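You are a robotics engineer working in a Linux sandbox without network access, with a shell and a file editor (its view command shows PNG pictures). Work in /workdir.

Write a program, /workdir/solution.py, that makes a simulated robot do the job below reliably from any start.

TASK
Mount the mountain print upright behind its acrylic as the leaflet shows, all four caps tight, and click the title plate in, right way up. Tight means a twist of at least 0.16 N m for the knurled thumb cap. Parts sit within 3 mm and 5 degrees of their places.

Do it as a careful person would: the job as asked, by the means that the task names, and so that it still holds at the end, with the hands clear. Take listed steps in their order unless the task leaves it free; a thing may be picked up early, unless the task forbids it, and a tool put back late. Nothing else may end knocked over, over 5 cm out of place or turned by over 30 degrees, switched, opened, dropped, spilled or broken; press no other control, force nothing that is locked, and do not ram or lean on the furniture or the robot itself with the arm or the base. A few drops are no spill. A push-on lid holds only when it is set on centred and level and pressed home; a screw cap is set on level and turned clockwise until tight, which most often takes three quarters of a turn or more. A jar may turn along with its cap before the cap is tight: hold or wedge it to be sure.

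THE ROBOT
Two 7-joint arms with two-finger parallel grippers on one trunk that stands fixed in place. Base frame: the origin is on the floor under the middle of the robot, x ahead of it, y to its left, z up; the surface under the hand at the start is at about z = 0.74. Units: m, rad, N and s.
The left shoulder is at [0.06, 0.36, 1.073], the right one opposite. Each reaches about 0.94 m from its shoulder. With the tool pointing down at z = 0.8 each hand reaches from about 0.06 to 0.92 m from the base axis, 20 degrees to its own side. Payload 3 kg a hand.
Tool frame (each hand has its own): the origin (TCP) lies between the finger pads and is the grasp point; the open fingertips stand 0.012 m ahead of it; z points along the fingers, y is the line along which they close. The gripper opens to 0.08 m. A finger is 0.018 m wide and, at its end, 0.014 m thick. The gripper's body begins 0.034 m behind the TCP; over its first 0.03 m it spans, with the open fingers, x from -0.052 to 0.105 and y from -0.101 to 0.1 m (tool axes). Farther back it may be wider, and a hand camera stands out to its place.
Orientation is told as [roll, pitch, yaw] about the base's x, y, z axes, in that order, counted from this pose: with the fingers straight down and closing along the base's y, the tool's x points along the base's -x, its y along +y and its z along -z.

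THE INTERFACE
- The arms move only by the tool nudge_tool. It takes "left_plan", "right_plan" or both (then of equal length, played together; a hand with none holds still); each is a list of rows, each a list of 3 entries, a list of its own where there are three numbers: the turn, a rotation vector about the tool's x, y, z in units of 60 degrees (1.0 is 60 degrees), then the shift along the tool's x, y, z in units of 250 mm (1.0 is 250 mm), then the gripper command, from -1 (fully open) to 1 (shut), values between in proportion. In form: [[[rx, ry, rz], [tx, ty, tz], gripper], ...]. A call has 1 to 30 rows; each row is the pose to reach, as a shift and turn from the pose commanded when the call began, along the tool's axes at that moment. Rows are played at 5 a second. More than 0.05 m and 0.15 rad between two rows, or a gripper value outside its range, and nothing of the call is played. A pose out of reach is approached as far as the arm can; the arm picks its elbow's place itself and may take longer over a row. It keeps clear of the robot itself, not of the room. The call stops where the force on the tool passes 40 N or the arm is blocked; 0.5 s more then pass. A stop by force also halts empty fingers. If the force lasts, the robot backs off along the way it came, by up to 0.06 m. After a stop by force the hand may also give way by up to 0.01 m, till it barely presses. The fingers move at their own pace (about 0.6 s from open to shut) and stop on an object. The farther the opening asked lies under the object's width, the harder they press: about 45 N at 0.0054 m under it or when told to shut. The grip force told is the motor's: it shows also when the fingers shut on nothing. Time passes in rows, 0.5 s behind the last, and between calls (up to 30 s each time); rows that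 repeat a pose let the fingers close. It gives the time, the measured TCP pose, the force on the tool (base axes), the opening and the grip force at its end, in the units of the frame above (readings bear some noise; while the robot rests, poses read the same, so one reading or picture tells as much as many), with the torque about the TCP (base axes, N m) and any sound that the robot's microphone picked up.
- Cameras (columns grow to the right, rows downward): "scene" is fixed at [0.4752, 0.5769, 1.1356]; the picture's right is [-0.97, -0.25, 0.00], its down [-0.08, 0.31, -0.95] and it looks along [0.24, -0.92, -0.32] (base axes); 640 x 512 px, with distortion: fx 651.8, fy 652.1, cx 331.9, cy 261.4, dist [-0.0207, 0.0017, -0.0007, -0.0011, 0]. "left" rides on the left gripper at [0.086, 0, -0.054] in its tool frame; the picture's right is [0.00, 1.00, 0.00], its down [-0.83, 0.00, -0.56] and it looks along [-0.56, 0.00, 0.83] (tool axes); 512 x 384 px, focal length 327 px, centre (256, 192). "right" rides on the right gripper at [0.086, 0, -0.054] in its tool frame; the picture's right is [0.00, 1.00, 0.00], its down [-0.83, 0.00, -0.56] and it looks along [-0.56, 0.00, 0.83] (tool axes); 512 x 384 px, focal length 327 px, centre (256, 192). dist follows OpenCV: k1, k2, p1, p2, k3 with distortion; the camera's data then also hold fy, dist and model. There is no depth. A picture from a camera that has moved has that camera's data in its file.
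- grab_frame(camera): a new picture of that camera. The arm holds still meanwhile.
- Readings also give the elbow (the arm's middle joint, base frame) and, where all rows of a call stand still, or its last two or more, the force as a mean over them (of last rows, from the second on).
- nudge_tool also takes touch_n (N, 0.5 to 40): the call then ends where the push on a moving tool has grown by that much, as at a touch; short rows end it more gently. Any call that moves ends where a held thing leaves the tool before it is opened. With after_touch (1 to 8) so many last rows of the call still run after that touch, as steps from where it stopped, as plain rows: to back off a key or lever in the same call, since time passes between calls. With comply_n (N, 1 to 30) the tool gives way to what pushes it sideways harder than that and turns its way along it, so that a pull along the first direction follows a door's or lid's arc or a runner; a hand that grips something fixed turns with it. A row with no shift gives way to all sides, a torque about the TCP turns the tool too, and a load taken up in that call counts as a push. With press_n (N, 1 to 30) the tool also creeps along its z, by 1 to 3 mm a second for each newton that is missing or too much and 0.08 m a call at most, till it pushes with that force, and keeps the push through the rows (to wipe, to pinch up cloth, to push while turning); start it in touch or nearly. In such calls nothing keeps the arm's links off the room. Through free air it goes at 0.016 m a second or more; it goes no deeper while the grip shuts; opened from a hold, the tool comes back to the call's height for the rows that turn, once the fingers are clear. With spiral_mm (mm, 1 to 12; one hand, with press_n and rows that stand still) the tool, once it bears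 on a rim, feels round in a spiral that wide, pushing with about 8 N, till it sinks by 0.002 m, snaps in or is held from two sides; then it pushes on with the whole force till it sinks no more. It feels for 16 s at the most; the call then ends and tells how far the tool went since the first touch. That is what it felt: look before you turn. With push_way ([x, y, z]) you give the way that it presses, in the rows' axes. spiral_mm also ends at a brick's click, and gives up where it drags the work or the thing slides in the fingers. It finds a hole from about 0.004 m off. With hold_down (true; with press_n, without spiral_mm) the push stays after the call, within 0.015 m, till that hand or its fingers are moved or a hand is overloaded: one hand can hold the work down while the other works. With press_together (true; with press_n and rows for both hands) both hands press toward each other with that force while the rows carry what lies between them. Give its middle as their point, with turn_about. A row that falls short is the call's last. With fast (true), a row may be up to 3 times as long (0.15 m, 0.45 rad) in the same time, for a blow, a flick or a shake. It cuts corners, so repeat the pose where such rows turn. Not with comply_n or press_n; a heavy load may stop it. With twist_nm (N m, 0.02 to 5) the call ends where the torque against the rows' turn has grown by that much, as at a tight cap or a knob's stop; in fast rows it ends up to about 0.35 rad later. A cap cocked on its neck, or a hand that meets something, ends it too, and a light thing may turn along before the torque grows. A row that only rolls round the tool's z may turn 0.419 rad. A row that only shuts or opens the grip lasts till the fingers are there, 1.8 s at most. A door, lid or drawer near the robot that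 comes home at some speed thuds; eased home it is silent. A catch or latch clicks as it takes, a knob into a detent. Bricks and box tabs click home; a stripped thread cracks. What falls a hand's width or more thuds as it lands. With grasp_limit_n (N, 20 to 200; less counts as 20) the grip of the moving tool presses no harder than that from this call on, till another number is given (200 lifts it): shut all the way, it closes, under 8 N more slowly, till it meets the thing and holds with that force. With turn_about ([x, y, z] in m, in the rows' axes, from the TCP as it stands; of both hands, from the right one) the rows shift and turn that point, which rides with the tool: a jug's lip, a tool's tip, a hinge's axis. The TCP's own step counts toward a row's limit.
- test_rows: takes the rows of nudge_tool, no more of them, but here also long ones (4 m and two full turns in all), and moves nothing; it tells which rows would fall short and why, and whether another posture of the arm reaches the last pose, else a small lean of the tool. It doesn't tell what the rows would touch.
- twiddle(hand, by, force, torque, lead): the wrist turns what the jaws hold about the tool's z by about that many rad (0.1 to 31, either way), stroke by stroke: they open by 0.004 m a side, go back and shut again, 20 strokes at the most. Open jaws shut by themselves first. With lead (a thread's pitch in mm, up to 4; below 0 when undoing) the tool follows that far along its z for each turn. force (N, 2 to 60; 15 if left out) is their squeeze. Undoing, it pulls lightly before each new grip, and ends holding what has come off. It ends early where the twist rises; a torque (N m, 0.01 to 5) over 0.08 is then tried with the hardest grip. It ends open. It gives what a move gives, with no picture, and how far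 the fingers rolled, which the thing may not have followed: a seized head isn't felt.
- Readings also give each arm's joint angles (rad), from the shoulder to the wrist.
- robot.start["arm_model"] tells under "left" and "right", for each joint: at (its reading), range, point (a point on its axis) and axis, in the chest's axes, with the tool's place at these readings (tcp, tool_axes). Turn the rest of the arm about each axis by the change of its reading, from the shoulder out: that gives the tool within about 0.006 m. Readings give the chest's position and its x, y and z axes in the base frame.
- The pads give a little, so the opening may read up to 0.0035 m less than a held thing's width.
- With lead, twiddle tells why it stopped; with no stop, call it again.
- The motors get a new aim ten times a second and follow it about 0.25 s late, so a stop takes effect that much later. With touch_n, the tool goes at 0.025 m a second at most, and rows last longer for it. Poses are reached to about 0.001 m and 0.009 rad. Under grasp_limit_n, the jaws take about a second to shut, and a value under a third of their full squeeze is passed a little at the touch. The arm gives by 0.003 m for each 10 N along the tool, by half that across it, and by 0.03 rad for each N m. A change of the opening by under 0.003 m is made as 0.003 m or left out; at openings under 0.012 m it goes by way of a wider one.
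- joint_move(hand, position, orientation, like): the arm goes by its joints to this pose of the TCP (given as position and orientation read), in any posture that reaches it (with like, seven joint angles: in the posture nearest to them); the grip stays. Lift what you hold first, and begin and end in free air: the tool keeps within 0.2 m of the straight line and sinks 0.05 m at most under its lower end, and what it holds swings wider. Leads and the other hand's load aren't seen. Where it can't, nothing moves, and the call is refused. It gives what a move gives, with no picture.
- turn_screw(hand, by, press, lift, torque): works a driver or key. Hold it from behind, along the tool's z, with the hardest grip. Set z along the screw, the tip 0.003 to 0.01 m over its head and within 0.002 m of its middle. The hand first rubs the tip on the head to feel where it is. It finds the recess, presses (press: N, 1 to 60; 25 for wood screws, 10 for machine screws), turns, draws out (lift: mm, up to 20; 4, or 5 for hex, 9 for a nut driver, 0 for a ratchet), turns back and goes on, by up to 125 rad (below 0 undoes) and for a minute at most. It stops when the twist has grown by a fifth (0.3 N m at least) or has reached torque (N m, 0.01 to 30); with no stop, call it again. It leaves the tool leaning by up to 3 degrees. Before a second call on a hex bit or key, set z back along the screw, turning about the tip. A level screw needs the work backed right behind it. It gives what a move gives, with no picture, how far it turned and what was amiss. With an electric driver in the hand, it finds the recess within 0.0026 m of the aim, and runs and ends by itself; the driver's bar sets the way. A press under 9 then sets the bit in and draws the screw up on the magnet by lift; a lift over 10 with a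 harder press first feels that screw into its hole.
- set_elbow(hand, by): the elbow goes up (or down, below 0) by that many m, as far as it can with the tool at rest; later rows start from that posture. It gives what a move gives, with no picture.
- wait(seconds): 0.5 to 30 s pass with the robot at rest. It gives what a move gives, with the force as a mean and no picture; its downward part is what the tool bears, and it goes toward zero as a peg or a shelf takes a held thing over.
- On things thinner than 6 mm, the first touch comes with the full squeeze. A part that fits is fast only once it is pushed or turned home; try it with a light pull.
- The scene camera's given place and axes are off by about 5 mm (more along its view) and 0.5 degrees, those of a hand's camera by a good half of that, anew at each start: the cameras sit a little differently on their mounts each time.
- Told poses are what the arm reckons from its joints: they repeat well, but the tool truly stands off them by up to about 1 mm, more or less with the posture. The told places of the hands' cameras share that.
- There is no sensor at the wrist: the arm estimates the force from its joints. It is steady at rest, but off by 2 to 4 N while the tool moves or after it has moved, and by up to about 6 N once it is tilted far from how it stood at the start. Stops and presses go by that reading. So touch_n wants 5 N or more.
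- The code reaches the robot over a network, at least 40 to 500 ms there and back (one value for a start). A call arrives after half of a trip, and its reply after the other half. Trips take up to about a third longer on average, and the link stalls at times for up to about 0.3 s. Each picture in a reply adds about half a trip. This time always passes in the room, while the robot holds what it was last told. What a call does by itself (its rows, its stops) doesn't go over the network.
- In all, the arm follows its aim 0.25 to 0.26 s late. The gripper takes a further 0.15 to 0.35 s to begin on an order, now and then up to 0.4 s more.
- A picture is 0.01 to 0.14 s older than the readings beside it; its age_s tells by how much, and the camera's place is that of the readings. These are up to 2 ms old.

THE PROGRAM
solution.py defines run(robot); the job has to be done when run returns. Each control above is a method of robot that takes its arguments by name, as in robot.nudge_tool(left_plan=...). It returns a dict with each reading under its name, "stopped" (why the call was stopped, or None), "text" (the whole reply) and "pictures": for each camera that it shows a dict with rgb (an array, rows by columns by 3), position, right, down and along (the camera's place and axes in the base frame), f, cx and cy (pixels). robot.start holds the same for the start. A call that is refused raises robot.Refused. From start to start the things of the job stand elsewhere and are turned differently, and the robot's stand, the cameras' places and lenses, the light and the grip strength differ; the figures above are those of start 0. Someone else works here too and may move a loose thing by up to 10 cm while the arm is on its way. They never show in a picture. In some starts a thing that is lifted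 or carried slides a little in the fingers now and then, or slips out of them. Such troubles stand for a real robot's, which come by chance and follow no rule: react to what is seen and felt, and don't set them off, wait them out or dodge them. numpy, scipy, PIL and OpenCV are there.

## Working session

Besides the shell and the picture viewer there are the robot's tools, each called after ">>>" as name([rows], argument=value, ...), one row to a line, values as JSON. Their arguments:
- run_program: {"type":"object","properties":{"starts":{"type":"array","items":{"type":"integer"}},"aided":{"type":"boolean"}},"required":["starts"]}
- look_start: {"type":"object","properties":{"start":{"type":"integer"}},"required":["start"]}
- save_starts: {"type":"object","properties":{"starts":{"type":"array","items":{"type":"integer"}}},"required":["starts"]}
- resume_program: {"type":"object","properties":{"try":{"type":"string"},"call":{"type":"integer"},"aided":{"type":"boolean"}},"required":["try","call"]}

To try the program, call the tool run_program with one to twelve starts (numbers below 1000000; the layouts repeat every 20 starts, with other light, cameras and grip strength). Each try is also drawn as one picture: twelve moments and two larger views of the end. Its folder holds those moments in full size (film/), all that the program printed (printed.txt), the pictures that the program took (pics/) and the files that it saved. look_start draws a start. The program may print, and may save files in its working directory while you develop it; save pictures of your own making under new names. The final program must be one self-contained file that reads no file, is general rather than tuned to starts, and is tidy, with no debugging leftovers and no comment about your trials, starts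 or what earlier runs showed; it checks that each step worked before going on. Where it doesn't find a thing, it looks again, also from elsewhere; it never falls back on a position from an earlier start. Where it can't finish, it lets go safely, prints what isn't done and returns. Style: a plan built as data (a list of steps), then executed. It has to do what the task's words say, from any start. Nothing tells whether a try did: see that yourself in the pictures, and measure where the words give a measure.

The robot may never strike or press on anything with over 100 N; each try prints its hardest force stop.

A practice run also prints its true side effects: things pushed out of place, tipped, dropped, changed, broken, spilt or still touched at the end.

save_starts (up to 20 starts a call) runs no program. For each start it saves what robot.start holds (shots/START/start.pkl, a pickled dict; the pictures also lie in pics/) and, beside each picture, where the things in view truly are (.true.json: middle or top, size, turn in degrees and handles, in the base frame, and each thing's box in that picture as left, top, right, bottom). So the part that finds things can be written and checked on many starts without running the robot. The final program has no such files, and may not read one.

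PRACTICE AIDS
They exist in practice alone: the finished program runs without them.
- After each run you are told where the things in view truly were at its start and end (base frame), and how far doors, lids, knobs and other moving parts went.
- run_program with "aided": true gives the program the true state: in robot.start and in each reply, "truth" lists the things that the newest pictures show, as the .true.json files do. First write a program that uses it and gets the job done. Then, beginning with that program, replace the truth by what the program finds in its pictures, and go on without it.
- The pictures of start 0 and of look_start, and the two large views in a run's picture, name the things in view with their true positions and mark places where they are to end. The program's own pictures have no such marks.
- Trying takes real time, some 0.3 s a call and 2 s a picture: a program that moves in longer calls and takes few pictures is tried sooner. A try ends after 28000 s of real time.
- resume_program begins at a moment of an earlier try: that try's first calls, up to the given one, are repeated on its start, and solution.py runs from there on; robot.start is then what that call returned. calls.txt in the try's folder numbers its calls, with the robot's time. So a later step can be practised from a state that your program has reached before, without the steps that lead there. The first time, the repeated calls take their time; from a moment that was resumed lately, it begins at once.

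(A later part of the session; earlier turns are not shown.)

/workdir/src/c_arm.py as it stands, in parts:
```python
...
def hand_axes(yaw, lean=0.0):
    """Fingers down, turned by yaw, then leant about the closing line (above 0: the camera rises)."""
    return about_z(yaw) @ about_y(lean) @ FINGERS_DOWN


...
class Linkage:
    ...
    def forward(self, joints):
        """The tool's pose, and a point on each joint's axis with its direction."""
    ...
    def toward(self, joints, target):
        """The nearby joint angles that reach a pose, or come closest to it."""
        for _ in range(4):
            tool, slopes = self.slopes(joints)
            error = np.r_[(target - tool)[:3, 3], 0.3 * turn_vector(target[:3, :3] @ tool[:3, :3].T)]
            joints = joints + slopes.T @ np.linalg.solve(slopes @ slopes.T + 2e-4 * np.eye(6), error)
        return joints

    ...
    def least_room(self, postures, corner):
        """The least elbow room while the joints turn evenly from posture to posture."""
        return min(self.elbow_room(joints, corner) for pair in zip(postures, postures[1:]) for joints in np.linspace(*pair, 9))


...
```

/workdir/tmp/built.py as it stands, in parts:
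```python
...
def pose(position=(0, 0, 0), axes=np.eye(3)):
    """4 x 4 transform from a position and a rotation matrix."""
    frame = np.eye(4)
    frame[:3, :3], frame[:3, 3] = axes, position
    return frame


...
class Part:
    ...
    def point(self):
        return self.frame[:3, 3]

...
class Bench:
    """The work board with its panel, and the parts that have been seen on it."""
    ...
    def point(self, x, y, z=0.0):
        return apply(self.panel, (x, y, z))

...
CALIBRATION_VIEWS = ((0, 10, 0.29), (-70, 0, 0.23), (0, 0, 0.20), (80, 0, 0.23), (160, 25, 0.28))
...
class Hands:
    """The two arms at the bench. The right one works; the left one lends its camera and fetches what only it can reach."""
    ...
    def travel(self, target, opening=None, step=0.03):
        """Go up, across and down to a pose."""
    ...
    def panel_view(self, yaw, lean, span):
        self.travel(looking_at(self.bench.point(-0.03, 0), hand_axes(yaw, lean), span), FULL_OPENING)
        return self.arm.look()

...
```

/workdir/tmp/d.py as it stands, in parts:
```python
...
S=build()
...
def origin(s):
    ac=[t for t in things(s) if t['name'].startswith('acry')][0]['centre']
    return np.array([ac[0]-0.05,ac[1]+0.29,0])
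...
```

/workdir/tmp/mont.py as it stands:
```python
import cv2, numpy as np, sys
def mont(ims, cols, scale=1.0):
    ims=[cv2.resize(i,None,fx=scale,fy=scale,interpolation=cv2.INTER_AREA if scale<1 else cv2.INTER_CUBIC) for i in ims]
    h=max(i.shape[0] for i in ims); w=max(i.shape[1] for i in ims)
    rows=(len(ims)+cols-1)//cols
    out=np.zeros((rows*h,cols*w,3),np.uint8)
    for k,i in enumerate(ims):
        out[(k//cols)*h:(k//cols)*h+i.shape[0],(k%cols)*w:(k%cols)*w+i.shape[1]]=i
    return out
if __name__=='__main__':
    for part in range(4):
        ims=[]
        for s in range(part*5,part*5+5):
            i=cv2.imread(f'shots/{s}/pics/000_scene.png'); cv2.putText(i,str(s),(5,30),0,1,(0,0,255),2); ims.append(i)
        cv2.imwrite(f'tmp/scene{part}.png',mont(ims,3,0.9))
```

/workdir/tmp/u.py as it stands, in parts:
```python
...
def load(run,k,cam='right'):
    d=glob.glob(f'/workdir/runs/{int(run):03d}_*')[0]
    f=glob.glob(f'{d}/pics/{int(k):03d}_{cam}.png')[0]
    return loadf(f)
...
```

>>> run_program(starts=[0,1,3,4,5,8,10,11,12,13])

```text
start 0: the program ran to its end; ended at 452 s after 274 calls; force stops 0; side effects: none; picture: runs/029_start0/film.png
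truly, at the start (base frame, m): spacer barrel middle [0.741, -0.169, 0.759], turned -26.0 degrees; spacer barrel middle [0.663, -0.078, 0.759], turned 93.0 degrees; spacer barrel middle [0.709, 0.099, 0.759], turned -94.0 degrees; spacer barrel middle [0.77, 0.069, 0.759], turned 142.0 degrees; mountain print middle [0.805, -0.037, 0.775], turned -90.0 degrees; acrylic cover middle [0.805, -0.617, 0.775], turned -90.0 degrees; knurled thumb cap middle [0.645, -0.527, 0.755], turned -90.0 degrees; knurled thumb cap middle [0.629, -0.576, 0.755], turned 91.0 degrees; knurled thumb cap middle [0.645, -0.647, 0.755], turned -90.0 degrees; knurled thumb cap middle [0.645, -0.707, 0.755], turned -90.0 degrees; title plate middle [0.604, -0.377, 0.752], turned 1.0 degrees
truly, at the end (base frame, m): spacer barrel middle [0.855, -0.247, 0.777], turned -39.0 degrees; spacer barrel middle [0.855, -0.406, 0.777], turned 64.0 degrees; spacer barrel middle [0.735, -0.406, 0.777], turned -173.0 degrees; spacer barrel middle [0.735, -0.246, 0.777], turned 119.0 degrees; mountain print middle [0.821, -0.035, 0.775], turned -90.0 degrees; acrylic cover middle [0.805, -0.617, 0.775], turned -90.0 degrees; knurled thumb cap middle [0.645, -0.527, 0.755], turned -90.0 degrees; knurled thumb cap middle [0.629, -0.576, 0.755], turned 91.0 degrees; knurled thumb cap middle [0.645, -0.647, 0.755], turned -90.0 degrees; knurled thumb cap middle [0.645, -0.707, 0.755], turned -90.0 degrees; title plate middle [0.604, -0.377, 0.752], turned 1.0 degrees; standoff job board middle [0.755, -0.327, 0.757], turned -90.0 degrees; studded oak panel middle [0.775, -0.326, 0.775], turned -90.0 degrees
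Stopped, as the print is not in the hand. Not done: lay the print on the barrels; lay the acrylic on the print; screw a cap tight on the top left stud; screw a cap tight on the top right stud; screw a cap tight on the bottom left stud; screw a cap tight on the bottom right stud; click the title plate in.
{'DETOUR': 2, 'MISHAP': 1, 'SPIRAL': 1, 'SLID': 5, 'LEFT': 1}

start 1: the program ran to its end; ended at 1497 s after 606 calls; force stops 0; side effects: none; picture: runs/029_start1/film.png
truly, at the start (base frame, m): spacer barrel middle [0.66, 0.006, 0.759], turned 166.0 degrees; spacer barrel middle [0.675, -0.18, 0.759], turned 75.0 degrees; spacer barrel middle [0.654, -0.123, 0.759], turned -143.0 degrees; spacer barrel middle [0.77, -0.141, 0.759], turned -4.0 degrees; mountain print middle [0.755, -0.037, 0.775], turned -90.0 degrees; acrylic cover middle [0.755, -0.617, 0.775], turned -90.0 degrees; knurled thumb cap middle [0.595, -0.527, 0.755], turned -90.0 degrees; knurled thumb cap middle [0.614, -0.59, 0.755], turned -152.0 degrees; knurled thumb cap middle [0.595, -0.647, 0.755], turned -90.0 degrees; knurled thumb cap middle [0.595, -0.707, 0.755], turned -90.0 degrees; title plate middle [0.585, -0.426, 0.757], turned 87.0 degrees; standoff job board middle [0.705, -0.327, 0.757], turned -90.0 degrees
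truly, at the end (base frame, m): spacer barrel middle [0.681, -0.408, 0.777], turned 134.0 degrees; spacer barrel middle [0.681, -0.248, 0.777], turned -158.0 degrees; spacer barrel middle [0.801, -0.248, 0.777], turned -20.0 degrees; mountain print middle [0.741, -0.328, 0.788], turned -90.0 degrees; acrylic cover middle [0.741, -0.328, 0.791], turned -90.0 degrees; knurled thumb cap middle [0.801, -0.248, 0.799], turned -64.0 degrees; knurled thumb cap middle [0.801, -0.408, 0.799], turned -139.0 degrees; knurled thumb cap middle [0.681, -0.248, 0.799], turned -57.0 degrees; knurled thumb cap middle [0.681, -0.408, 0.799], turned -72.0 degrees; title plate middle [0.636, -0.328, 0.768], turned -90.0 degrees; studded oak panel middle [0.721, -0.328, 0.775], turned -90.0 degrees; standoff job board middle [0.702, -0.327, 0.757], turned -90.0 degrees
The frame is assembled.
{'STOP': 1, 'DETOUR': 1, 'MISHAP': 1, 'SPIRAL': 1, 'SLID': 3, 'SOUND': 1}

start 3: the program ran to its end; ended at 1360 s after 596 calls; force stops 0; side effects: none; picture: runs/029_start3/film.png
truly, at the start (base frame, m): spacer barrel middle [0.605, -0.146, 0.759], turned -11.0 degrees; spacer barrel middle [0.799, -0.048, 0.759], turned -57.0 degrees; spacer barrel middle [0.519, -0.216, 0.759], turned 47.0 degrees; spacer barrel middle [0.714, 0.07, 0.759], turned 41.0 degrees; mountain print middle [0.705, -0.037, 0.775], turned -90.0 degrees; acrylic cover middle [0.705, -0.617, 0.775], turned -90.0 degrees; knurled thumb cap middle [0.554, -0.528, 0.755], turned 0.0 degrees; knurled thumb cap middle [0.545, -0.587, 0.755], turned -90.0 degrees; knurled thumb cap middle [0.545, -0.647, 0.755], turned -90.0 degrees; knurled thumb cap middle [0.545, -0.707, 0.755], turned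 -90.0 degrees; title plate middle [0.524, -0.454, 0.757], turned 66.0 degrees; standoff job board middle [0.655, -0.327, 0.757], turned -90.0 degrees; studded oak panel middle [0.675, -0.327, 0.775], turned -90.0 degrees
truly, at the end (base frame, m): spacer barrel middle [0.752, -0.245, 0.777], turned -25.0 degrees; spacer barrel middle [0.632, -0.245, 0.777], turned -73.0 degrees; spacer barrel middle [0.632, -0.405, 0.777], turned -5.0 degrees; mountain print middle [0.692, -0.325, 0.788], turned -90.0 degrees; acrylic cover middle [0.693, -0.325, 0.791], turned -90.0 degrees; knurled thumb cap middle [0.752, -0.245, 0.799], turned 22.0 degrees; knurled thumb cap middle [0.752, -0.405, 0.799], turned -81.0 degrees; knurled thumb cap middle [0.632, -0.245, 0.8], turned -35.0 degrees; knurled thumb cap middle [0.632, -0.405, 0.799], turned -63.0 degrees; title plate middle [0.587, -0.325, 0.768], turned -90.0 degrees; studded oak panel middle [0.672, -0.325, 0.775], turned -90.0 degrees; standoff job board middle [0.653, -0.325, 0.757], turned -90.0 degrees
The frame is assembled.
{'STOP': 1, 'DETOUR': 2, 'MISHAP': 1, 'SPIRAL': 1, 'SLID': 4, 'SOUND': 1}

start 4: the program ran to its end; ended at 1540 s after 621 calls; force stops 0; side effects: none; picture: runs/029_start4/film.png
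truly, at the start (base frame, m): spacer barrel middle [0.702, -0.143, 0.759], turned 127.0 degrees; spacer barrel middle [0.665, 0.036, 0.759], turned -95.0 degrees; spacer barrel middle [0.565, 0.127, 0.748], turned 0.0 degrees; spacer barrel middle [0.631, -0.002, 0.759], turned -145.0 degrees; mountain print middle [0.755, -0.037, 0.775], turned -90.0 degrees; acrylic cover middle [0.755, -0.617, 0.775], turned -90.0 degrees; knurled thumb cap middle [0.577, -0.526, 0.755], turned 152.0 degrees; knurled thumb cap middle [0.595, -0.587, 0.755], turned -90.0 degrees; knurled thumb cap middle [0.595, -0.647, 0.755], turned -90.0 degrees; knurled thumb cap middle [0.595, -0.707, 0.755], turned -90.0 degrees; title plate middle [0.57, -0.327, 0.759], turned -90.0 degrees
truly, at the end (base frame, m): spacer barrel middle [0.805, -0.248, 0.777], turned 112.0 degrees; spacer barrel middle [0.686, -0.247, 0.777], turned -124.0 degrees; spacer barrel middle [0.685, -0.407, 0.777], turned -82.0 degrees; mountain print middle [0.746, -0.327, 0.788], turned -90.0 degrees; acrylic cover middle [0.746, -0.327, 0.791], turned -90.0 degrees; knurled thumb cap middle [0.805, -0.248, 0.799], turned -119.0 degrees; knurled thumb cap middle [0.805, -0.408, 0.799], turned -87.0 degrees; knurled thumb cap middle [0.685, -0.247, 0.799], turned -50.0 degrees; knurled thumb cap middle [0.685, -0.407, 0.799], turned -72.0 degrees; title plate middle [0.64, -0.327, 0.768], turned -90.0 degrees; standoff job board middle [0.705, -0.327, 0.757], turned -90.0 degrees; studded oak panel middle [0.725, -0.327, 0.775], turned -90.0 degrees
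The frame is assembled.
{'STOP': 1, 'DETOUR': 1, 'MISHAP': 2, 'SOUND': 1}

start 5: the program ran to its end; ended at 1688 s after 611 calls; force stops 0; side effects: none; picture: runs/029_start5/film.png
truly, at the start (base frame, m): spacer barrel middle [0.561, -0.217, 0.759], turned -163.0 degrees; spacer barrel middle [0.517, -0.046, 0.759], turned -180.0 degrees; spacer barrel middle [0.653, 0.067, 0.75], turned -143.0 degrees; spacer barrel middle [0.467, -0.029, 0.748], turned -97.0 degrees; mountain print middle [0.705, -0.087, 0.775], turned -90.0 degrees; acrylic cover middle [0.705, -0.667, 0.775], turned -90.0 degrees; knurled thumb cap middle [0.545, -0.577, 0.755], turned -90.0 degrees; knurled thumb cap middle [0.545, -0.637, 0.755], turned -90.0 degrees; knurled thumb cap middle [0.554, -0.683, 0.755], turned -42.0 degrees; knurled thumb cap middle [0.545, -0.757, 0.755], turned -90.0 degrees; title plate middle [0.52, -0.377, 0.759], turned -90.0 degrees; standoff job board middle [0.655, -0.377, 0.757], turned -90.0 degrees; studded oak panel middle [0.675, -0.377, 0.775], turned -90.0 degrees
truly, at the end (base frame, m): spacer barrel middle [0.753, -0.298, 0.777], turned -164.0 degrees; spacer barrel middle [0.633, -0.457, 0.777], turned 168.0 degrees; spacer barrel middle [0.634, -0.297, 0.777], turned 129.0 degrees; mountain print middle [0.694, -0.378, 0.788], turned -90.0 degrees; acrylic cover middle [0.694, -0.377, 0.791], turned -90.0 degrees; knurled thumb cap middle [0.754, -0.298, 0.799], turned -96.0 degrees; knurled thumb cap middle [0.754, -0.458, 0.799], turned -84.0 degrees; knurled thumb cap middle [0.634, -0.298, 0.799], turned -7.0 degrees; knurled thumb cap middle [0.634, -0.458, 0.799], turned -72.0 degrees; title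 plate middle [0.589, -0.378, 0.768], turned -90.0 degrees; studded oak panel middle [0.674, -0.378, 0.775], turned -90.0 degrees; standoff job board middle [0.653, -0.377, 0.757], turned -90.0 degrees
The frame is assembled.
{'DETOUR': 1, 'MISHAP': 1, 'SPIRAL': 4, 'SOUND': 1}

start 8: the program ran to its end; ended at 1286 s after 578 calls; force stops 0; side effects: none; picture: runs/029_start8/film.png
truly, at the start (base frame, m): spacer barrel middle [0.465, -0.179, 0.748], turned -81.0 degrees; spacer barrel middle [0.603, -0.263, 0.759], turned 32.0 degrees; spacer barrel middle [0.476, 0.007, 0.75], turned -135.0 degrees; spacer barrel middle [0.589, -0.172, 0.759], turned -125.0 degrees; mountain print middle [0.705, -0.137, 0.775], turned -90.0 degrees; acrylic cover middle [0.705, -0.717, 0.775], turned -90.0 degrees; knurled thumb cap middle [0.545, -0.627, 0.755], turned -90.0 degrees; knurled thumb cap middle [0.548, -0.668, 0.755], turned 99.0 degrees; knurled thumb cap middle [0.545, -0.747, 0.755], turned -90.0 degrees; knurled thumb cap middle [0.531, -0.804, 0.755], turned -79.0 degrees; title plate middle [0.52, -0.427, 0.759], turned -90.0 degrees; studded oak panel middle [0.675, -0.427, 0.775], turned -90.0 degrees; standoff job board middle [0.655, -0.427, 0.757], turned -90.0 degrees
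truly, at the end (base frame, m): spacer barrel middle [0.634, -0.348, 0.777], turned -105.0 degrees; spacer barrel middle [0.753, -0.348, 0.777], turned 9.0 degrees; spacer barrel middle [0.634, -0.508, 0.777], turned 165.0 degrees; mountain print middle [0.695, -0.427, 0.788], turned -90.0 degrees; acrylic cover middle [0.694, -0.428, 0.791], turned -90.0 degrees; knurled thumb cap middle [0.754, -0.348, 0.799], turned -67.0 degrees; knurled thumb cap middle [0.754, -0.508, 0.799], turned 105.0 degrees; knurled thumb cap middle [0.634, -0.348, 0.8], turned -45.0 degrees; knurled thumb cap middle [0.634, -0.508, 0.8], turned -50.0 degrees; title plate middle [0.589, -0.428, 0.768], turned -90.0 degrees; studded oak panel middle [0.674, -0.428, 0.775], turned -90.0 degrees; standoff job board middle [0.655, -0.427, 0.757], turned -90.0 degrees
The frame is assembled.
{'DETOUR': 2, 'SLID': 3, 'SOUND': 1}

start 10: the program ran to its end; ended at 1598 s after 602 calls; force stops 1, the hardest at 40 N; side effects: none; picture: runs/029_start10/film.png
truly, at the start (base frame, m): spacer barrel middle [0.496, -0.008, 0.759], turned 82.0 degrees; spacer barrel middle [0.618, -0.239, 0.759], turned 105.0 degrees; spacer barrel middle [0.614, 0.076, 0.748], turned 8.0 degrees; spacer barrel middle [0.492, -0.471, 0.759], turned 41.0 degrees; mountain print middle [0.705, -0.087, 0.775], turned -90.0 degrees; acrylic cover middle [0.705, -0.667, 0.775], turned -90.0 degrees; knurled thumb cap middle [0.545, -0.577, 0.755], turned -90.0 degrees; knurled thumb cap middle [0.545, -0.637, 0.755], turned -90.0 degrees; knurled thumb cap middle [0.533, -0.689, 0.755], turned 0.0 degrees; knurled thumb cap middle [0.545, -0.757, 0.755], turned -90.0 degrees; title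 plate middle [0.543, -0.367, 0.756], turned 88.0 degrees
truly, at the end (base frame, m): spacer barrel middle [0.634, -0.298, 0.777], turned 51.0 degrees; spacer barrel middle [0.754, -0.298, 0.777], turned 104.0 degrees; spacer barrel middle [0.634, -0.459, 0.777], turned -113.0 degrees; mountain print middle [0.695, -0.377, 0.788], turned -90.0 degrees; acrylic cover middle [0.694, -0.377, 0.791], turned -90.0 degrees; knurled thumb cap middle [0.754, -0.298, 0.799], turned -68.0 degrees; knurled thumb cap middle [0.754, -0.458, 0.799], turned -84.0 degrees; knurled thumb cap middle [0.634, -0.298, 0.799], turned 41.0 degrees; knurled thumb cap middle [0.634, -0.458, 0.799], turned -72.0 degrees; title plate middle [0.543, -0.368, 0.756], turned 88.0 degrees; studded oak panel middle [0.674, -0.378, 0.775], turned -90.0 degrees; standoff job board middle [0.655, -0.377, 0.757], turned -90.0 degrees
Stopped, as there is no room to grasp a title. Not done: click the title plate in.
{'STOP': 1, 'DETOUR': 1, 'MISHAP': 2, 'SPIRAL': 1}

start 11: the program ran to its end; ended at 326 s after 229 calls; force stops 0; side effects: standoff barrel is still touched; picture: runs/029_start11/film.png
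truly, at the start (base frame, m): spacer barrel middle [0.503, 0.003, 0.759], turned 4.0 degrees; spacer barrel middle [0.618, -0.065, 0.759], turned 157.0 degrees; spacer barrel middle [0.656, -0.211, 0.759], turned -46.0 degrees; spacer barrel middle [0.473, -0.253, 0.748], turned -89.0 degrees; mountain print middle [0.705, -0.087, 0.775], turned -90.0 degrees; acrylic cover middle [0.705, -0.667, 0.775], turned -90.0 degrees; knurled thumb cap middle [0.545, -0.577, 0.755], turned -90.0 degrees; knurled thumb cap middle [0.535, -0.647, 0.755], turned -53.0 degrees; knurled thumb cap middle [0.545, -0.697, 0.755], turned -90.0 degrees; knurled thumb cap middle [0.545, -0.757, 0.755], turned -90.0 degrees; title plate middle [0.52, -0.377, 0.759], turned -90.0 degrees; standoff job board middle [0.655, -0.377, 0.757], turned -90.0 degrees; studded oak panel middle [0.675, -0.377, 0.775], turned -90.0 degrees
truly, at the end (base frame, m): spacer barrel middle [0.634, -0.296, 0.777], turned -24.0 degrees; spacer barrel middle [0.755, -0.455, 0.777], turned 127.0 degrees; spacer barrel middle [0.754, -0.295, 0.777], turned -51.0 degrees; spacer barrel middle [0.504, -0.45, 1.039], turned 73.0 degrees; mountain print middle [0.705, -0.087, 0.775], turned -90.0 degrees; acrylic cover middle [0.705, -0.667, 0.775], turned -90.0 degrees; knurled thumb cap middle [0.545, -0.577, 0.755], turned -90.0 degrees; knurled thumb cap middle [0.535, -0.647, 0.755], turned -53.0 degrees; knurled thumb cap middle [0.545, -0.697, 0.755], turned -90.0 degrees; knurled thumb cap middle [0.545, -0.757, 0.755], turned -90.0 degrees; title plate middle [0.52, -0.377, 0.759], turned -90.0 degrees; studded oak panel middle [0.675, -0.376, 0.775], turned -90.0 degrees; standoff job board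 middle [0.655, -0.377, 0.757], turned -90.0 degrees
Stopped, as there is no room to put a barrel down. Not done: put a barrel on the bottom right stud; lay the print on the barrels; lay the acrylic on the print; screw a cap tight on the top left stud; screw a cap tight on the top right stud; screw a cap tight on the bottom left stud; screw a cap tight on the bottom right stud; click the title plate in.
Could not set the part down: there is no room to put a barrel down.
{'DETOUR': 1, 'MISHAP': 1, 'SLID': 1}

start 12: the program ran to its end; ended at 450 s after 248 calls; force stops 0; side effects: none; picture: runs/029_start12/film.png
truly, at the start (base frame, m): spacer barrel middle [0.713, 0.005, 0.759], turned -63.0 degrees; spacer barrel middle [0.683, -0.181, 0.759], turned 97.0 degrees; spacer barrel middle [0.752, 0.119, 0.748], turned -177.0 degrees; spacer barrel middle [0.634, 0.065, 0.759], turned -162.0 degrees; mountain print middle [0.805, -0.037, 0.775], turned -90.0 degrees; acrylic cover middle [0.805, -0.617, 0.775], turned -90.0 degrees; knurled thumb cap middle [0.639, -0.513, 0.755], turned 161.0 degrees; knurled thumb cap middle [0.645, -0.587, 0.755], turned -90.0 degrees; knurled thumb cap middle [0.639, -0.633, 0.755], turned -60.0 degrees; knurled thumb cap middle [0.645, -0.707, 0.755], turned -90.0 degrees; title plate middle [0.62, -0.327, 0.759], turned -90.0 degrees
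truly, at the end (base frame, m): spacer barrel middle [0.856, -0.407, 0.777], turned -96.0 degrees; spacer barrel middle [0.856, -0.246, 0.777], turned -158.0 degrees; spacer barrel middle [0.736, -0.406, 0.777], turned 68.0 degrees; spacer barrel middle [0.736, -0.246, 0.777], turned 168.0 degrees; mountain print middle [0.825, -0.035, 0.775], turned -90.0 degrees; acrylic cover middle [0.805, -0.617, 0.775], turned -90.0 degrees; knurled thumb cap middle [0.639, -0.513, 0.755], turned 161.0 degrees; knurled thumb cap middle [0.645, -0.587, 0.755], turned -90.0 degrees; knurled thumb cap middle [0.639, -0.633, 0.755], turned -60.0 degrees; knurled thumb cap middle [0.645, -0.707, 0.755], turned -90.0 degrees; title plate middle [0.62, -0.327, 0.759], turned -90.0 degrees; standoff job board middle [0.755, -0.327, 0.757], turned -90.0 degrees; studded oak panel middle [0.776, -0.326, 0.775], turned -90.0 degrees
Stopped, as the print is not in the hand. Not done: lay the print on the barrels; lay the acrylic on the print; screw a cap tight on the top left stud; screw a cap tight on the top right stud; screw a cap tight on the bottom left stud; screw a cap tight on the bottom right stud; click the title plate in.
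{'DETOUR': 1, 'SLID': 3, 'LEFT': 1}

start 13: the program ran to its end; ended at 1549 s after 643 calls; force stops 0; side effects: none; picture: runs/029_start13/film.png
truly, at the start (base frame, m): spacer barrel middle [0.491, -0.178, 0.759], turned -109.0 degrees; spacer barrel middle [0.608, -0.143, 0.759], turned 175.0 degrees; spacer barrel middle [0.598, -0.186, 0.759], turned 54.0 degrees; spacer barrel middle [0.707, -0.18, 0.759], turned -5.0 degrees; mountain print middle [0.705, -0.037, 0.775], turned -90.0 degrees; acrylic cover middle [0.705, -0.617, 0.775], turned -90.0 degrees; knurled thumb cap middle [0.539, -0.511, 0.755], turned 11.0 degrees; knurled thumb cap middle [0.545, -0.587, 0.755], turned -90.0 degrees; knurled thumb cap middle [0.526, -0.656, 0.755], turned -41.0 degrees; knurled thumb cap middle [0.545, -0.707, 0.755], turned -90.0 degrees; title plate middle [0.512, -0.425, 0.757], turned -151.0 degrees; studded oak panel middle [0.675, -0.327, 0.775], turned -90.0 degrees; standoff job board middle [0.655, -0.327, 0.757], turned -90.0 degrees
truly, at the end (base frame, m): spacer barrel middle [0.636, -0.409, 0.777], turned -141.0 degrees; spacer barrel middle [0.635, -0.25, 0.777], turned 159.0 degrees; spacer barrel middle [0.755, -0.249, 0.777], turned -6.0 degrees; mountain print middle [0.696, -0.328, 0.788], turned -90.0 degrees; acrylic cover middle [0.696, -0.328, 0.791], turned -90.0 degrees; knurled thumb cap middle [0.756, -0.409, 0.799], turned 7.0 degrees; knurled thumb cap middle [0.756, -0.249, 0.799], turned -77.0 degrees; knurled thumb cap middle [0.636, -0.249, 0.799], turned 4.0 degrees; knurled thumb cap middle [0.636, -0.409, 0.799], turned -71.0 degrees; title plate middle [0.591, -0.329, 0.768], turned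 -90.0 degrees; studded oak panel middle [0.676, -0.329, 0.775], turned -90.0 degrees; standoff job board middle [0.655, -0.328, 0.757], turned -90.0 degrees
The frame is assembled.
{'STOP': 1, 'DETOUR': 2, 'MISHAP': 2, 'SOUND': 1}
```

```bash
cd /workdir; for s in 0 1 3 4 5 8 10 11 12 13; do echo "=== $s"; grep -n "STOP\|MISHAP\|SPIRAL\|LEFT\|HIGH\|REFUSED\|unseen\|^time\|^shut\|^raised\|^in hand" runs/029_start$s/log.txt | cut -c1-250; done
```

```text
=== 0
27:LEFT HAND
44:   SPIRAL [ 1.694 -1.769 13.477]
45:MISHAP the barrel did not go onto its stud
56:shut 64 None 0.0329 0.0384
57:raised None 0.0 [-0.5 -0.8  0.4]
58:in hand [-5.555 -4.245  0.257] [-0.113  0.236 -0.097] 0.378
60:time 452.3 elbow [0.08, array([ 0.5 , -0.45,  1.05])]
=== 1
41:shut 64 None 0.0308 0.0384
42:raised None 0.0024 [-0.9 -0.1 -0.9]
43:in hand [ 6.192 -0.107 -2.814] [0.651 1.446 0.18 ] 0.7458
47:shut 68 None 0.0353 0.0461
48:raised None 0.0024 [-1.9  0.4 -3.8]
49:in hand [-1.967 -0.9   -0.802] [ 0.459  0.263 -0.349] 0.5922
108:STOP 1381.7 right stopped in row 5 (right hand): the held thing left the tool; the commanded pose is now the measured one [ 0.58  -0.425  0.805] ['mount_title', 'fetch_title', 'take', 'move', 'play']
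109:MISHAP a part slipped out of the fingers
117:   SPIRAL [ 2.902 -0.194  0.023]
124:time 1496.9 elbow [0.041, array([ 0.68 , -0.615,  0.882])]
=== 3
41:shut 62 None 0.0284 0.0353
42:raised None 0.0027 [-2.7 -1.3 -1.3]
43:in hand [ 1.921 -1.085  0.673] [0.068 0.215 0.67 ] 0.725
47:shut 68 None 0.039 0.0461
48:raised None 0.0027 [-2.3  0.5 -1.2]
49:in hand [ 1.406 -2.833  0.292] [ 0.185  0.065 -0.814] 0.6628
97:STOP 1143.1 right stopped (right hand): the arm was blocked (upper arm on something outside); the commanded pose is now the measured one [ 0.64  -0.383  0.871] ['mount_cap', 'cap_gap', 'feel_height', 'travel', 'swing_to']
98:MISHAP the right arm was stopped on its way
118:   SPIRAL [ 2.253 -1.107 -2.1  ]
124:time 1360.4 elbow [0.01, array([ 0.64 , -0.383,  0.906])]
=== 4
18:STOP 173.1 right stopped in row 10 (right hand): the held thing left the tool; the commanded pose is now the measured one [ 0.632 -0.153  0.836] ['onto_stud', 'carry', 'go', 'move', 'play']
19:MISHAP a part slipped out of the fingers
31:MISHAP the barrel is not where it was seen
51:shut 64 None 0.0333 0.0384
52:raised None 0.0027 [-1.1 -0.1 -2.1]
53:in hand [ 0.682  0.468 -0.614] [0.134 0.334 0.34 ] 0.7372
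57:shut 68 None 0.0377 0.0461
58:raised None 0.0027 [-0.9 -0.7 -3.6]
59:in hand [ 0.993 -1.692 -0.149] [ 0.043  0.448 -1.089] 0.7387
122:time 1539.7 elbow [0.042, array([ 0.683, -0.615,  0.882])]
=== 5
10:MISHAP the barrel is not where it was seen
46:shut 62 None 0.0289 0.0353
47:raised None 0.0026 [-0.5  1.8 -0.6]
48:in hand [ 6.423  2.304 -0.24 ] [-0.042  1.161  1.118] 0.7512
52:shut 62 None 0.0282 0.0353
53:raised None 0.0026 [-3.4  3.9 -0.5]
54:in hand [ 3.088 -0.67  -0.095] [-0.353  0.525 -0.012] 0.7324
62:   SPIRAL [-0.795 -1.121  1.797]
75:   SPIRAL [-0.256 -0.993  0.999]
100:   SPIRAL [-1.893  0.589  1.999]
114:   SPIRAL [-0.539  0.104  1.863]
121:time 1687.3 elbow [0.066, array([ 0.637, -0.667,  0.882])]
=== 8
44:shut 62 None 0.0302 0.0353
45:raised None 0.0026 [-4.5 -4.9 -0.2]
46:in hand [1.698 0.968 0.238] [-0.037  0.409  1.428] 0.7292
50:shut 68 None 0.0362 0.0461
51:raised None 0.0026 [-3.  -1.2 -0.5]
52:in hand [ 2.164 -1.022 -0.193] [ 0.009  0.471 -0.454] 0.7131
115:time 1286.0 elbow [-0.016, array([ 0.634, -0.508,  0.887])]
=== 10
21:   SPIRAL [-2.243 -1.868 -0.3  ]
35:MISHAP the barrel is not where it was seen
47:shut 62 None 0.0288 0.0353
48:raised None 0.0025 [-2.   0.  -2.7]
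49:in hand [ 2.287 -0.33   0.041] [0.098 0.49  0.293] 0.7901
53:shut 68 None 0.0386 0.0461
54:raised None 0.0025 [ 1.7  3.  -1.9]
55:in hand [ 0.453 -1.868 -0.436] [ 0.037  0.526 -0.93 ] 0.7415
102:STOP 1420.8 right stopped (right hand): the force on the tool passed its limit at 40 N (the readings are from after the stop); the commanded pose is [ 0.565 -0.473  0.841] ['mount_cap', 'cap_gap', 'feel_height', 'travel', 'swing_to']
103:MISHAP the right arm was stopped on its way
117:time 1598.2 elbow [0.059, array([ 0.632, -0.666,  0.883])]
=== 11
10:MISHAP the barrel is not where it was seen
39:time 326.2 elbow [0.08, array([ 0.474, -0.707,  0.945])]
=== 12
36:LEFT HAND
46:shut 62 None 0.0313 0.0353
47:raised None 0.0 [ 2.4 -0.9 -1.9]
48:in hand [-4.415 -9.39  -0.124] [ 0.439 -0.362  0.431] 0.335
49:time 450.2 elbow [0.079, array([ 0.5 , -0.45,  1.05])]
=== 13
40:shut 62 None 0.0308 0.0353
41:raised None 0.0026 [ 2.2 -0.6  0.3]
42:in hand [ 0.756  0.623 -0.517] [0.109 0.465 1.196] 0.7894
46:shut 68 None 0.0381 0.0461
47:raised None 0.0026 [-1.5  0.6 -0.2]
48:in hand [ 1.741 -1.733 -0.676] [-0.018  0.609 -0.937] 0.7061
54:MISHAP the cap is not where it was seen
104:STOP 1327.6 right stopped (right hand): the arm was blocked; the commanded pose is now the measured one [ 0.641 -0.393  0.875] ['mount_cap', 'cap_gap', 'feel_height', 'travel', 'swing_to']
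105:MISHAP the right arm was stopped on its way
126:time 1549.0 elbow [0.006, array([ 0.641, -0.393,  0.91 ])]
```

```bash
cd /workdir; grep -n -B1 -A2 DETOUR runs/029_start{3,8,13,0}/log.txt | cut -c1-200 | grep -v "find the panel\|left cam\|left \["; export PYTHONPATH=$PYTHONPATH:tmp; cat > tmp/sim.py <<'EOF'
from d import *
import pickle
class R:
    class Refused(Exception): pass
def hands(s):
    r=R(); r.start=pickle.load(open(f'/workdir/shots/{s}/start.pkl','rb')); r.start.setdefault('stopped',None)
    h=S.Hands(r); h.bench=S.Bench(S.pose(origin(s)+[0.02,0,0.767]),30)
    h.trace=[]
    for a in (h.right,h.left):
        def setj(j,a=a): a.joints=np.array(j); a.tool=a.aim=a.linkage.forward(a.joints)[0]
        def play(poses,opening=None,a=a,setj=setj,**k):
            j=a.joints
            for p in poses: j=a.linkage.toward(j,p)
            setj(j)
            if opening is not None: a.opening=float(np.ravel(opening)[-1])
        a.play=play; a.setj=setj; a.read=lambda x:None; a.look=lambda:None
    def jm(hand,like,**k):
        a=getattr(h,hand); path=[a.linkage.forward(q)[0][:3,3] for q in np.linspace(a.joints,like,15)]
        h.trace.append((a.joints.round(2),np.round(like,2),round(a.linkage.least_room([a.joints,np.array(like)],h.rack),3),round(min(p[2] for p in path)-min(path[0][2],path[-1][2]),3)))
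        a.setj(like)
    r.joint_move=jm
    return h
EOF
cat > tmp/t.py <<'EOF'
from sim import *
S.debug=lambda *a:print('   ',*a)
for s in (3,8):
    h=hands(s); b=h.bench
    h.travel(S.pose((0.58,-0.36,S.WORK_HEIGHT+0.36),S.hand_axes(0,12)))
    for stud in S.STUDS:
        h.trace=[]
        for v in (S.CALIBRATION_VIEWS[0],S.CALIBRATION_VIEWS[-1]): h.panel_view(*v)
        h.travel(S.pose(b.point(*stud,0.067),S.hand_axes(0)))
        print(s,stud)
        for t in h.trace: print('  ',*t)
EOF
python tmp/t.py
```

```text
runs/029_start3/log.txt:2:DETOUR 2 0.0424
--
runs/029_start3/log.txt-98-MISHAP the right arm was stopped on its way
runs/029_start3/log.txt:99:DETOUR 1 0.0103
runs/029_start3/log.txt-100-refresh [-0.453  0.4  ] -0.02 0.85
runs/029_start3/log.txt-101-   gap 0.8
--
runs/029_start8/log.txt:2:DETOUR 2 0.0414
--
runs/029_start8/log.txt-101-## click the title plate in 1196.5
runs/029_start8/log.txt:102:DETOUR 1 -0.0152
runs/029_start8/log.txt-103-refresh [ 0.01  -0.319] -0.07 0.98
runs/029_start8/log.txt-104-title 1.0 -0.9368 [0.74, 0.76]
--
runs/029_start13/log.txt:2:DETOUR 2 0.0423
--
runs/029_start13/log.txt-105-MISHAP the right arm was stopped on its way
runs/029_start13/log.txt:106:DETOUR 1 0.0063
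runs/029_start13/log.txt-107-refresh [ 0.107 -1.341] 0.17 0.99
runs/029_start13/log.txt-108-   gap 1.1
--
runs/029_start0/log.txt:2:DETOUR 2 0.0418
--
runs/029_start0/log.txt-58-in hand [-5.555 -4.245  0.257] [-0.113  0.236 -0.097] 0.378
runs/029_start0/log.txt:59:DETOUR 2 0.04
runs/029_start0/log.txt-60-time 452.3 elbow [0.08, array([ 0.5 , -0.45,  1.05])]
3 (0.08, 0.08)
   [-0.01  0.01  0.01  1.87 -0.    1.47 -0.  ] [0.02 0.2  0.04 2.07 0.   1.05 0.06] 0.089 0.0
   [0.02 0.2  0.04 2.07 0.   1.05 0.06] [ 0.06  0.13 -0.02  2.35 -0.57  0.3  -2.23] 0.111 -0.003
   [ 0.06  0.13 -0.02  2.35 -0.57  0.3  -2.23] [ 0.16  0.68 -0.    1.56  0.    0.9   0.16] 0.111 0.0
3 (0.08, -0.08)
   [ 0.16  0.68 -0.    1.56  0.    0.9   0.16] [ 0.08  0.2  -0.02  2.07  0.02  1.05  0.05] 0.111 0.0
   [ 0.08  0.2  -0.02  2.07  0.02  1.05  0.05] [ 0.04  0.13 -0.    2.35 -0.58  0.3  -2.23] 0.111 -0.003
   [ 0.04  0.13 -0.    2.35 -0.58  0.3  -2.23] [-0.09  0.66  0.03  1.6  -0.03  0.89 -0.05] 0.111 0.0
3 (-0.04, 0.08)
   [-0.09  0.66  0.03  1.6  -0.03  0.89 -0.05] [ 0.06  0.2  -0.01  2.07  0.01  1.05  0.05] 0.111 0.0
   [ 0.06  0.2  -0.01  2.07  0.01  1.05  0.05] [ 0.03  0.13  0.02  2.35 -0.58  0.3  -2.23] 0.111 -0.003
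   [ 0.03  0.13  0.02  2.35 -0.58  0.3  -2.23] [ 0.18  0.37  0.01  2.09 -0.01  0.69  0.2 ] 0.111 0.0
3 (-0.04, -0.08)
   [ 0.18  0.37  0.01  2.09 -0.01  0.69  0.2 ] [ 0.08  0.2  -0.03  2.07  0.02  1.05  0.05] 0.111 0.0
   [ 0.08  0.2  -0.03  2.07  0.02  1.05  0.05] [ 0.05  0.13 -0.    2.35 -0.57  0.3  -2.23] 0.111 -0.003
   [ 0.05  0.13 -0.    2.35 -0.57  0.3  -2.23] [-0.07  0.35 -0.01  2.12  0.01  0.67 -0.09] 0.111 0.0
8 (0.08, 0.08)
   [-0.03  0.01  0.03  1.87 -0.    1.47  0.  ] [-0.09  0.21 -0.03  2.06 -0.02  1.05 -0.11] 0.174 0.0
   [-0.09  0.21 -0.03  2.06 -0.02  1.05 -0.11] [-0.1   0.13 -0.04  2.37 -0.39  0.22 -2.56] 0.175 -0.005
   [-0.1   0.13 -0.04  2.37 -0.39  0.22 -2.56] [ 0.02  0.65 -0.    1.6   0.    0.88  0.02] 0.175 0.0
8 (0.08, -0.08)
   [ 0.02  0.65 -0.    1.6   0.    0.88  0.02] [-0.15  0.21  0.04  2.06 -0.03  1.05 -0.1 ] 0.185 0.0
   [-0.15  0.21  0.04  2.06 -0.03  1.05 -0.1 ] [-0.16  0.13  0.02  2.37 -0.42  0.23 -2.54] 0.172 -0.005
   [-0.16  0.13  0.02  2.37 -0.42  0.23 -2.54] [-0.21  0.7  -0.    1.52  0.    0.92 -0.21] 0.172 0.0
8 (-0.04, 0.08)
   [-0.21  0.7  -0.    1.52  0.    0.92 -0.21] [-0.13  0.21  0.01  2.06 -0.03  1.05 -0.1 ] 0.186 0.0
   [-0.13  0.21  0.01  2.06 -0.03  1.05 -0.1 ] [-0.13  0.13 -0.01  2.37 -0.41  0.23 -2.55] 0.174 -0.005
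   [-0.13  0.13 -0.01  2.37 -0.41  0.23 -2.55] [ 0.01  0.34  0.01  2.13 -0.01  0.67  0.03] 0.174 0.0
8 (-0.04, -0.08)
   [ 0.01  0.34  0.01  2.13 -0.01  0.67  0.03] [-0.08  0.21 -0.04  2.06 -0.01  1.05 -0.11] 0.189 0.0
   [-0.08  0.21 -0.04  2.06 -0.01  1.05 -0.11] [-0.16  0.13  0.03  2.37 -0.42  0.23 -2.54] 0.172 -0.005
   [-0.16  0.13  0.03  2.37 -0.42  0.23 -2.54] [-0.27  0.39  0.02  2.06 -0.01  0.7  -0.24] 0.172 0.0
```

```bash
cd /workdir; for s in 1 3 4 5 8 10 13; do echo "== $s: $(grep '^## screw\|gap\|twist\|twiddle' runs/029_start$s/log.txt | sed 's/## screw.*/|/; s/   twiddle /w/; s/   twist /t/; s/   gap /g/' | tr '\n' ' ')"; done; for s in 4 5 10 11 13; do echo "== $s"; grep -B3 -A3 "not where" runs/029_start$s/log.txt | cut -c1-150; done; tail -8 runs/029_start11/log.txt; tail -9 runs/029_start10/log.txt
```

```text
== 1: | g-5.3 w1.3 t68 w-0.7 t5 t2 g-0.3 | g-5.1 w0.7 t69 w-0.2 t6 t8 g-0.4 | g-5.0 w1.9 t69 w0.1 t1 t1 g-0.2 | g-5.0 w1.4 t69 w0.0 t68 w0.1 t35 t1 t2 g-0.1    title gap -0.3 -0.0001 True 
== 3: | g-5.3 w1.9 t69 w-0.9 t45 t8 t2 g-0.2 | g-5.0 w1.0 t69 w-1.3 t3 t3 g-0.3 | g-4.9 w2.1 t0 t0 g1.3 | g-5.0 w0.8 t1 t0 STOP 1143.1 right stopped (right hand): the arm was blocked (upper arm on something outside); the commanded pose is now the measured one [ 0.64  -0.383  0.871] ['mount_cap', 'cap_gap', 'feel_height', 'travel', 'swing_to'] g0.8 w-0.3 t3 t22 t23 t2 t2 g-0.1    title gap -0.5 0.0001 False 
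== 4: | g-5.0 w2.2 t69 w-0.9 t3 t3 g-0.1 | g-5.1 w2.0 t69 w-0.3 t4 t10 g-0.3 | g-4.9 w2.0 t69 w-1.0 t1 t1 g0.0 | g-5.0 w-0.1 t69 w-0.2 t1 t1 g-0.1    title gap -0.3 0.0001 True 
== 5: | g-5.3 w2.3 t69 w-1.7 t1 t2 g-0.4 | g-5.1 w1.6 t69 w-0.8 t4 t10 g-0.3 | g-5.1 w3.8 t68 w0.1 t1 t1 g-0.2 | g-5.0 w3.9 t69 w-0.2 t1 t0 g0.0    title gap -0.2 -0.0002 True 
== 8: | g-5.2 w2.4 t69 w-0.8 t1 t1 g-0.2 | g-5.0 w0.2 t69 w-1.7 t16 t21 t3 t1 g-0.1 | g-5.1 w1.5 t1 t0 g1.2 | g-5.0 w0.6 t0 t0 g1.2    title gap -0.5 -0.0002 True 
== 10: | g-4.9 w2.9 t69 w0.0 t3 t3 g0.0 | g-5.0 w0.9 t69 w-0.7 t4 t3 g0.0 | g-5.0 w2.2 t69 w-0.7 t6 t3 g0.1 | g-5.0 w1.6 t0 t0 STOP 1420.8 right stopped (right hand): the force on the tool passed its limit at 40 N (the readings are from after the stop); the commanded pose is [ 0.565 -0.473  0.841] ['mount_cap', 'cap_gap', 'feel_height', 'travel', 'swing_to'] g0.8 w0.0 t1 t68 w-0.1 t1 t1 g-0.2 
== 13: | g-5.0 g-4.9 w0.5 t69 w-2.0 t19 t5 t17 t4 t13 g0.1 | g-4.9 w1.0 t69 w-1.0 t6 t3 g-0.1 | g-4.8 w1.3 t69 w-0.9 t22 t18 t6 t5 g-0.1 | g-5.0 w1.1 t0 t0 STOP 1327.6 right stopped (right hand): the arm was blocked; the commanded pose is now the measured one [ 0.641 -0.393  0.875] ['mount_cap', 'cap_gap', 'feel_height', 'travel', 'swing_to'] g1.1 w0.0 t1 t1 g0.1    title gap 0.0 -0.0007 True 
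== 4
   seen 0.9 0.15
barrel [-0.06   0.363 -0.008] True
   sight [-1.611  0.94   0.   ] 0.01
MISHAP the barrel is not where it was seen
   seen 0.8 0.12
barrel [-0.08   0.409 -0.008] True
   sight [-0.401 -0.033  0.   ] 1.0
== 5
   seen 0.7 0.19
barrel [-0.112  0.161 -0.008] True
   sight [ 0.843 -0.047  0.   ] 0.05
MISHAP the barrel is not where it was seen
   seen 0.6 0.13
barrel [-0.018  0.142 -0.008] True
   sight [0.2   0.206 0.   ] 1.0
== 10
   seen 0.4 0.19
barrel [-0.062  0.453 -0.018] False
   sight [-0.764  1.873  0.   ] 0.06
MISHAP the barrel is not where it was seen
   seen 1.4 0.18
barrel [-0.088  0.54  -0.018] False
   sight [ 0.476 -1.73   0.   ] 0.79
== 11
   seen 1.6 0.18
barrel [-0.019  0.166 -0.008] True
   sight [ 3.281 -1.402  0.   ] 0.03
MISHAP the barrel is not where it was seen
   seen 0.5 0.15
barrel [-0.107  0.172 -0.008] True
   sight [-0.77 -0.1   0.  ] 1.0
== 13
refresh [-0.084  0.003] -0.02 0.99
   gap -5.0
   sight [0. 0. 0.] 0.0
MISHAP the cap is not where it was seen
refresh [-0.008  0.149] 0.01 0.98
   gap -4.9
   sight [-0.402 -0.279  0.   ] 0.88
   stud [-0.039  0.742] 0.9
   down [-0.285 -0.348  0.414]
   seen 1.2 0.87
## put a barrel on the bottom right stud 254.5
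   seen 1.0 0.17
barrel [-0.202  0.123 -0.018] False
   sight [-0.629  0.101  0.   ] 0.77
time 326.2 elbow [0.08, array([ 0.474, -0.707,  0.945])]
   twiddle -0.1
   twist 1
   twist 1
   gap -0.2
## click the title plate in 1560.2
refresh [-0.086 -0.386] -0.0 0.93
title 1.0 0.965 [0.74, 0.73]
title at [-0.126  0.01  -0.004] 178 34
time 1598.2 elbow [0.059, array([ 0.632, -0.666,  0.883])]
```

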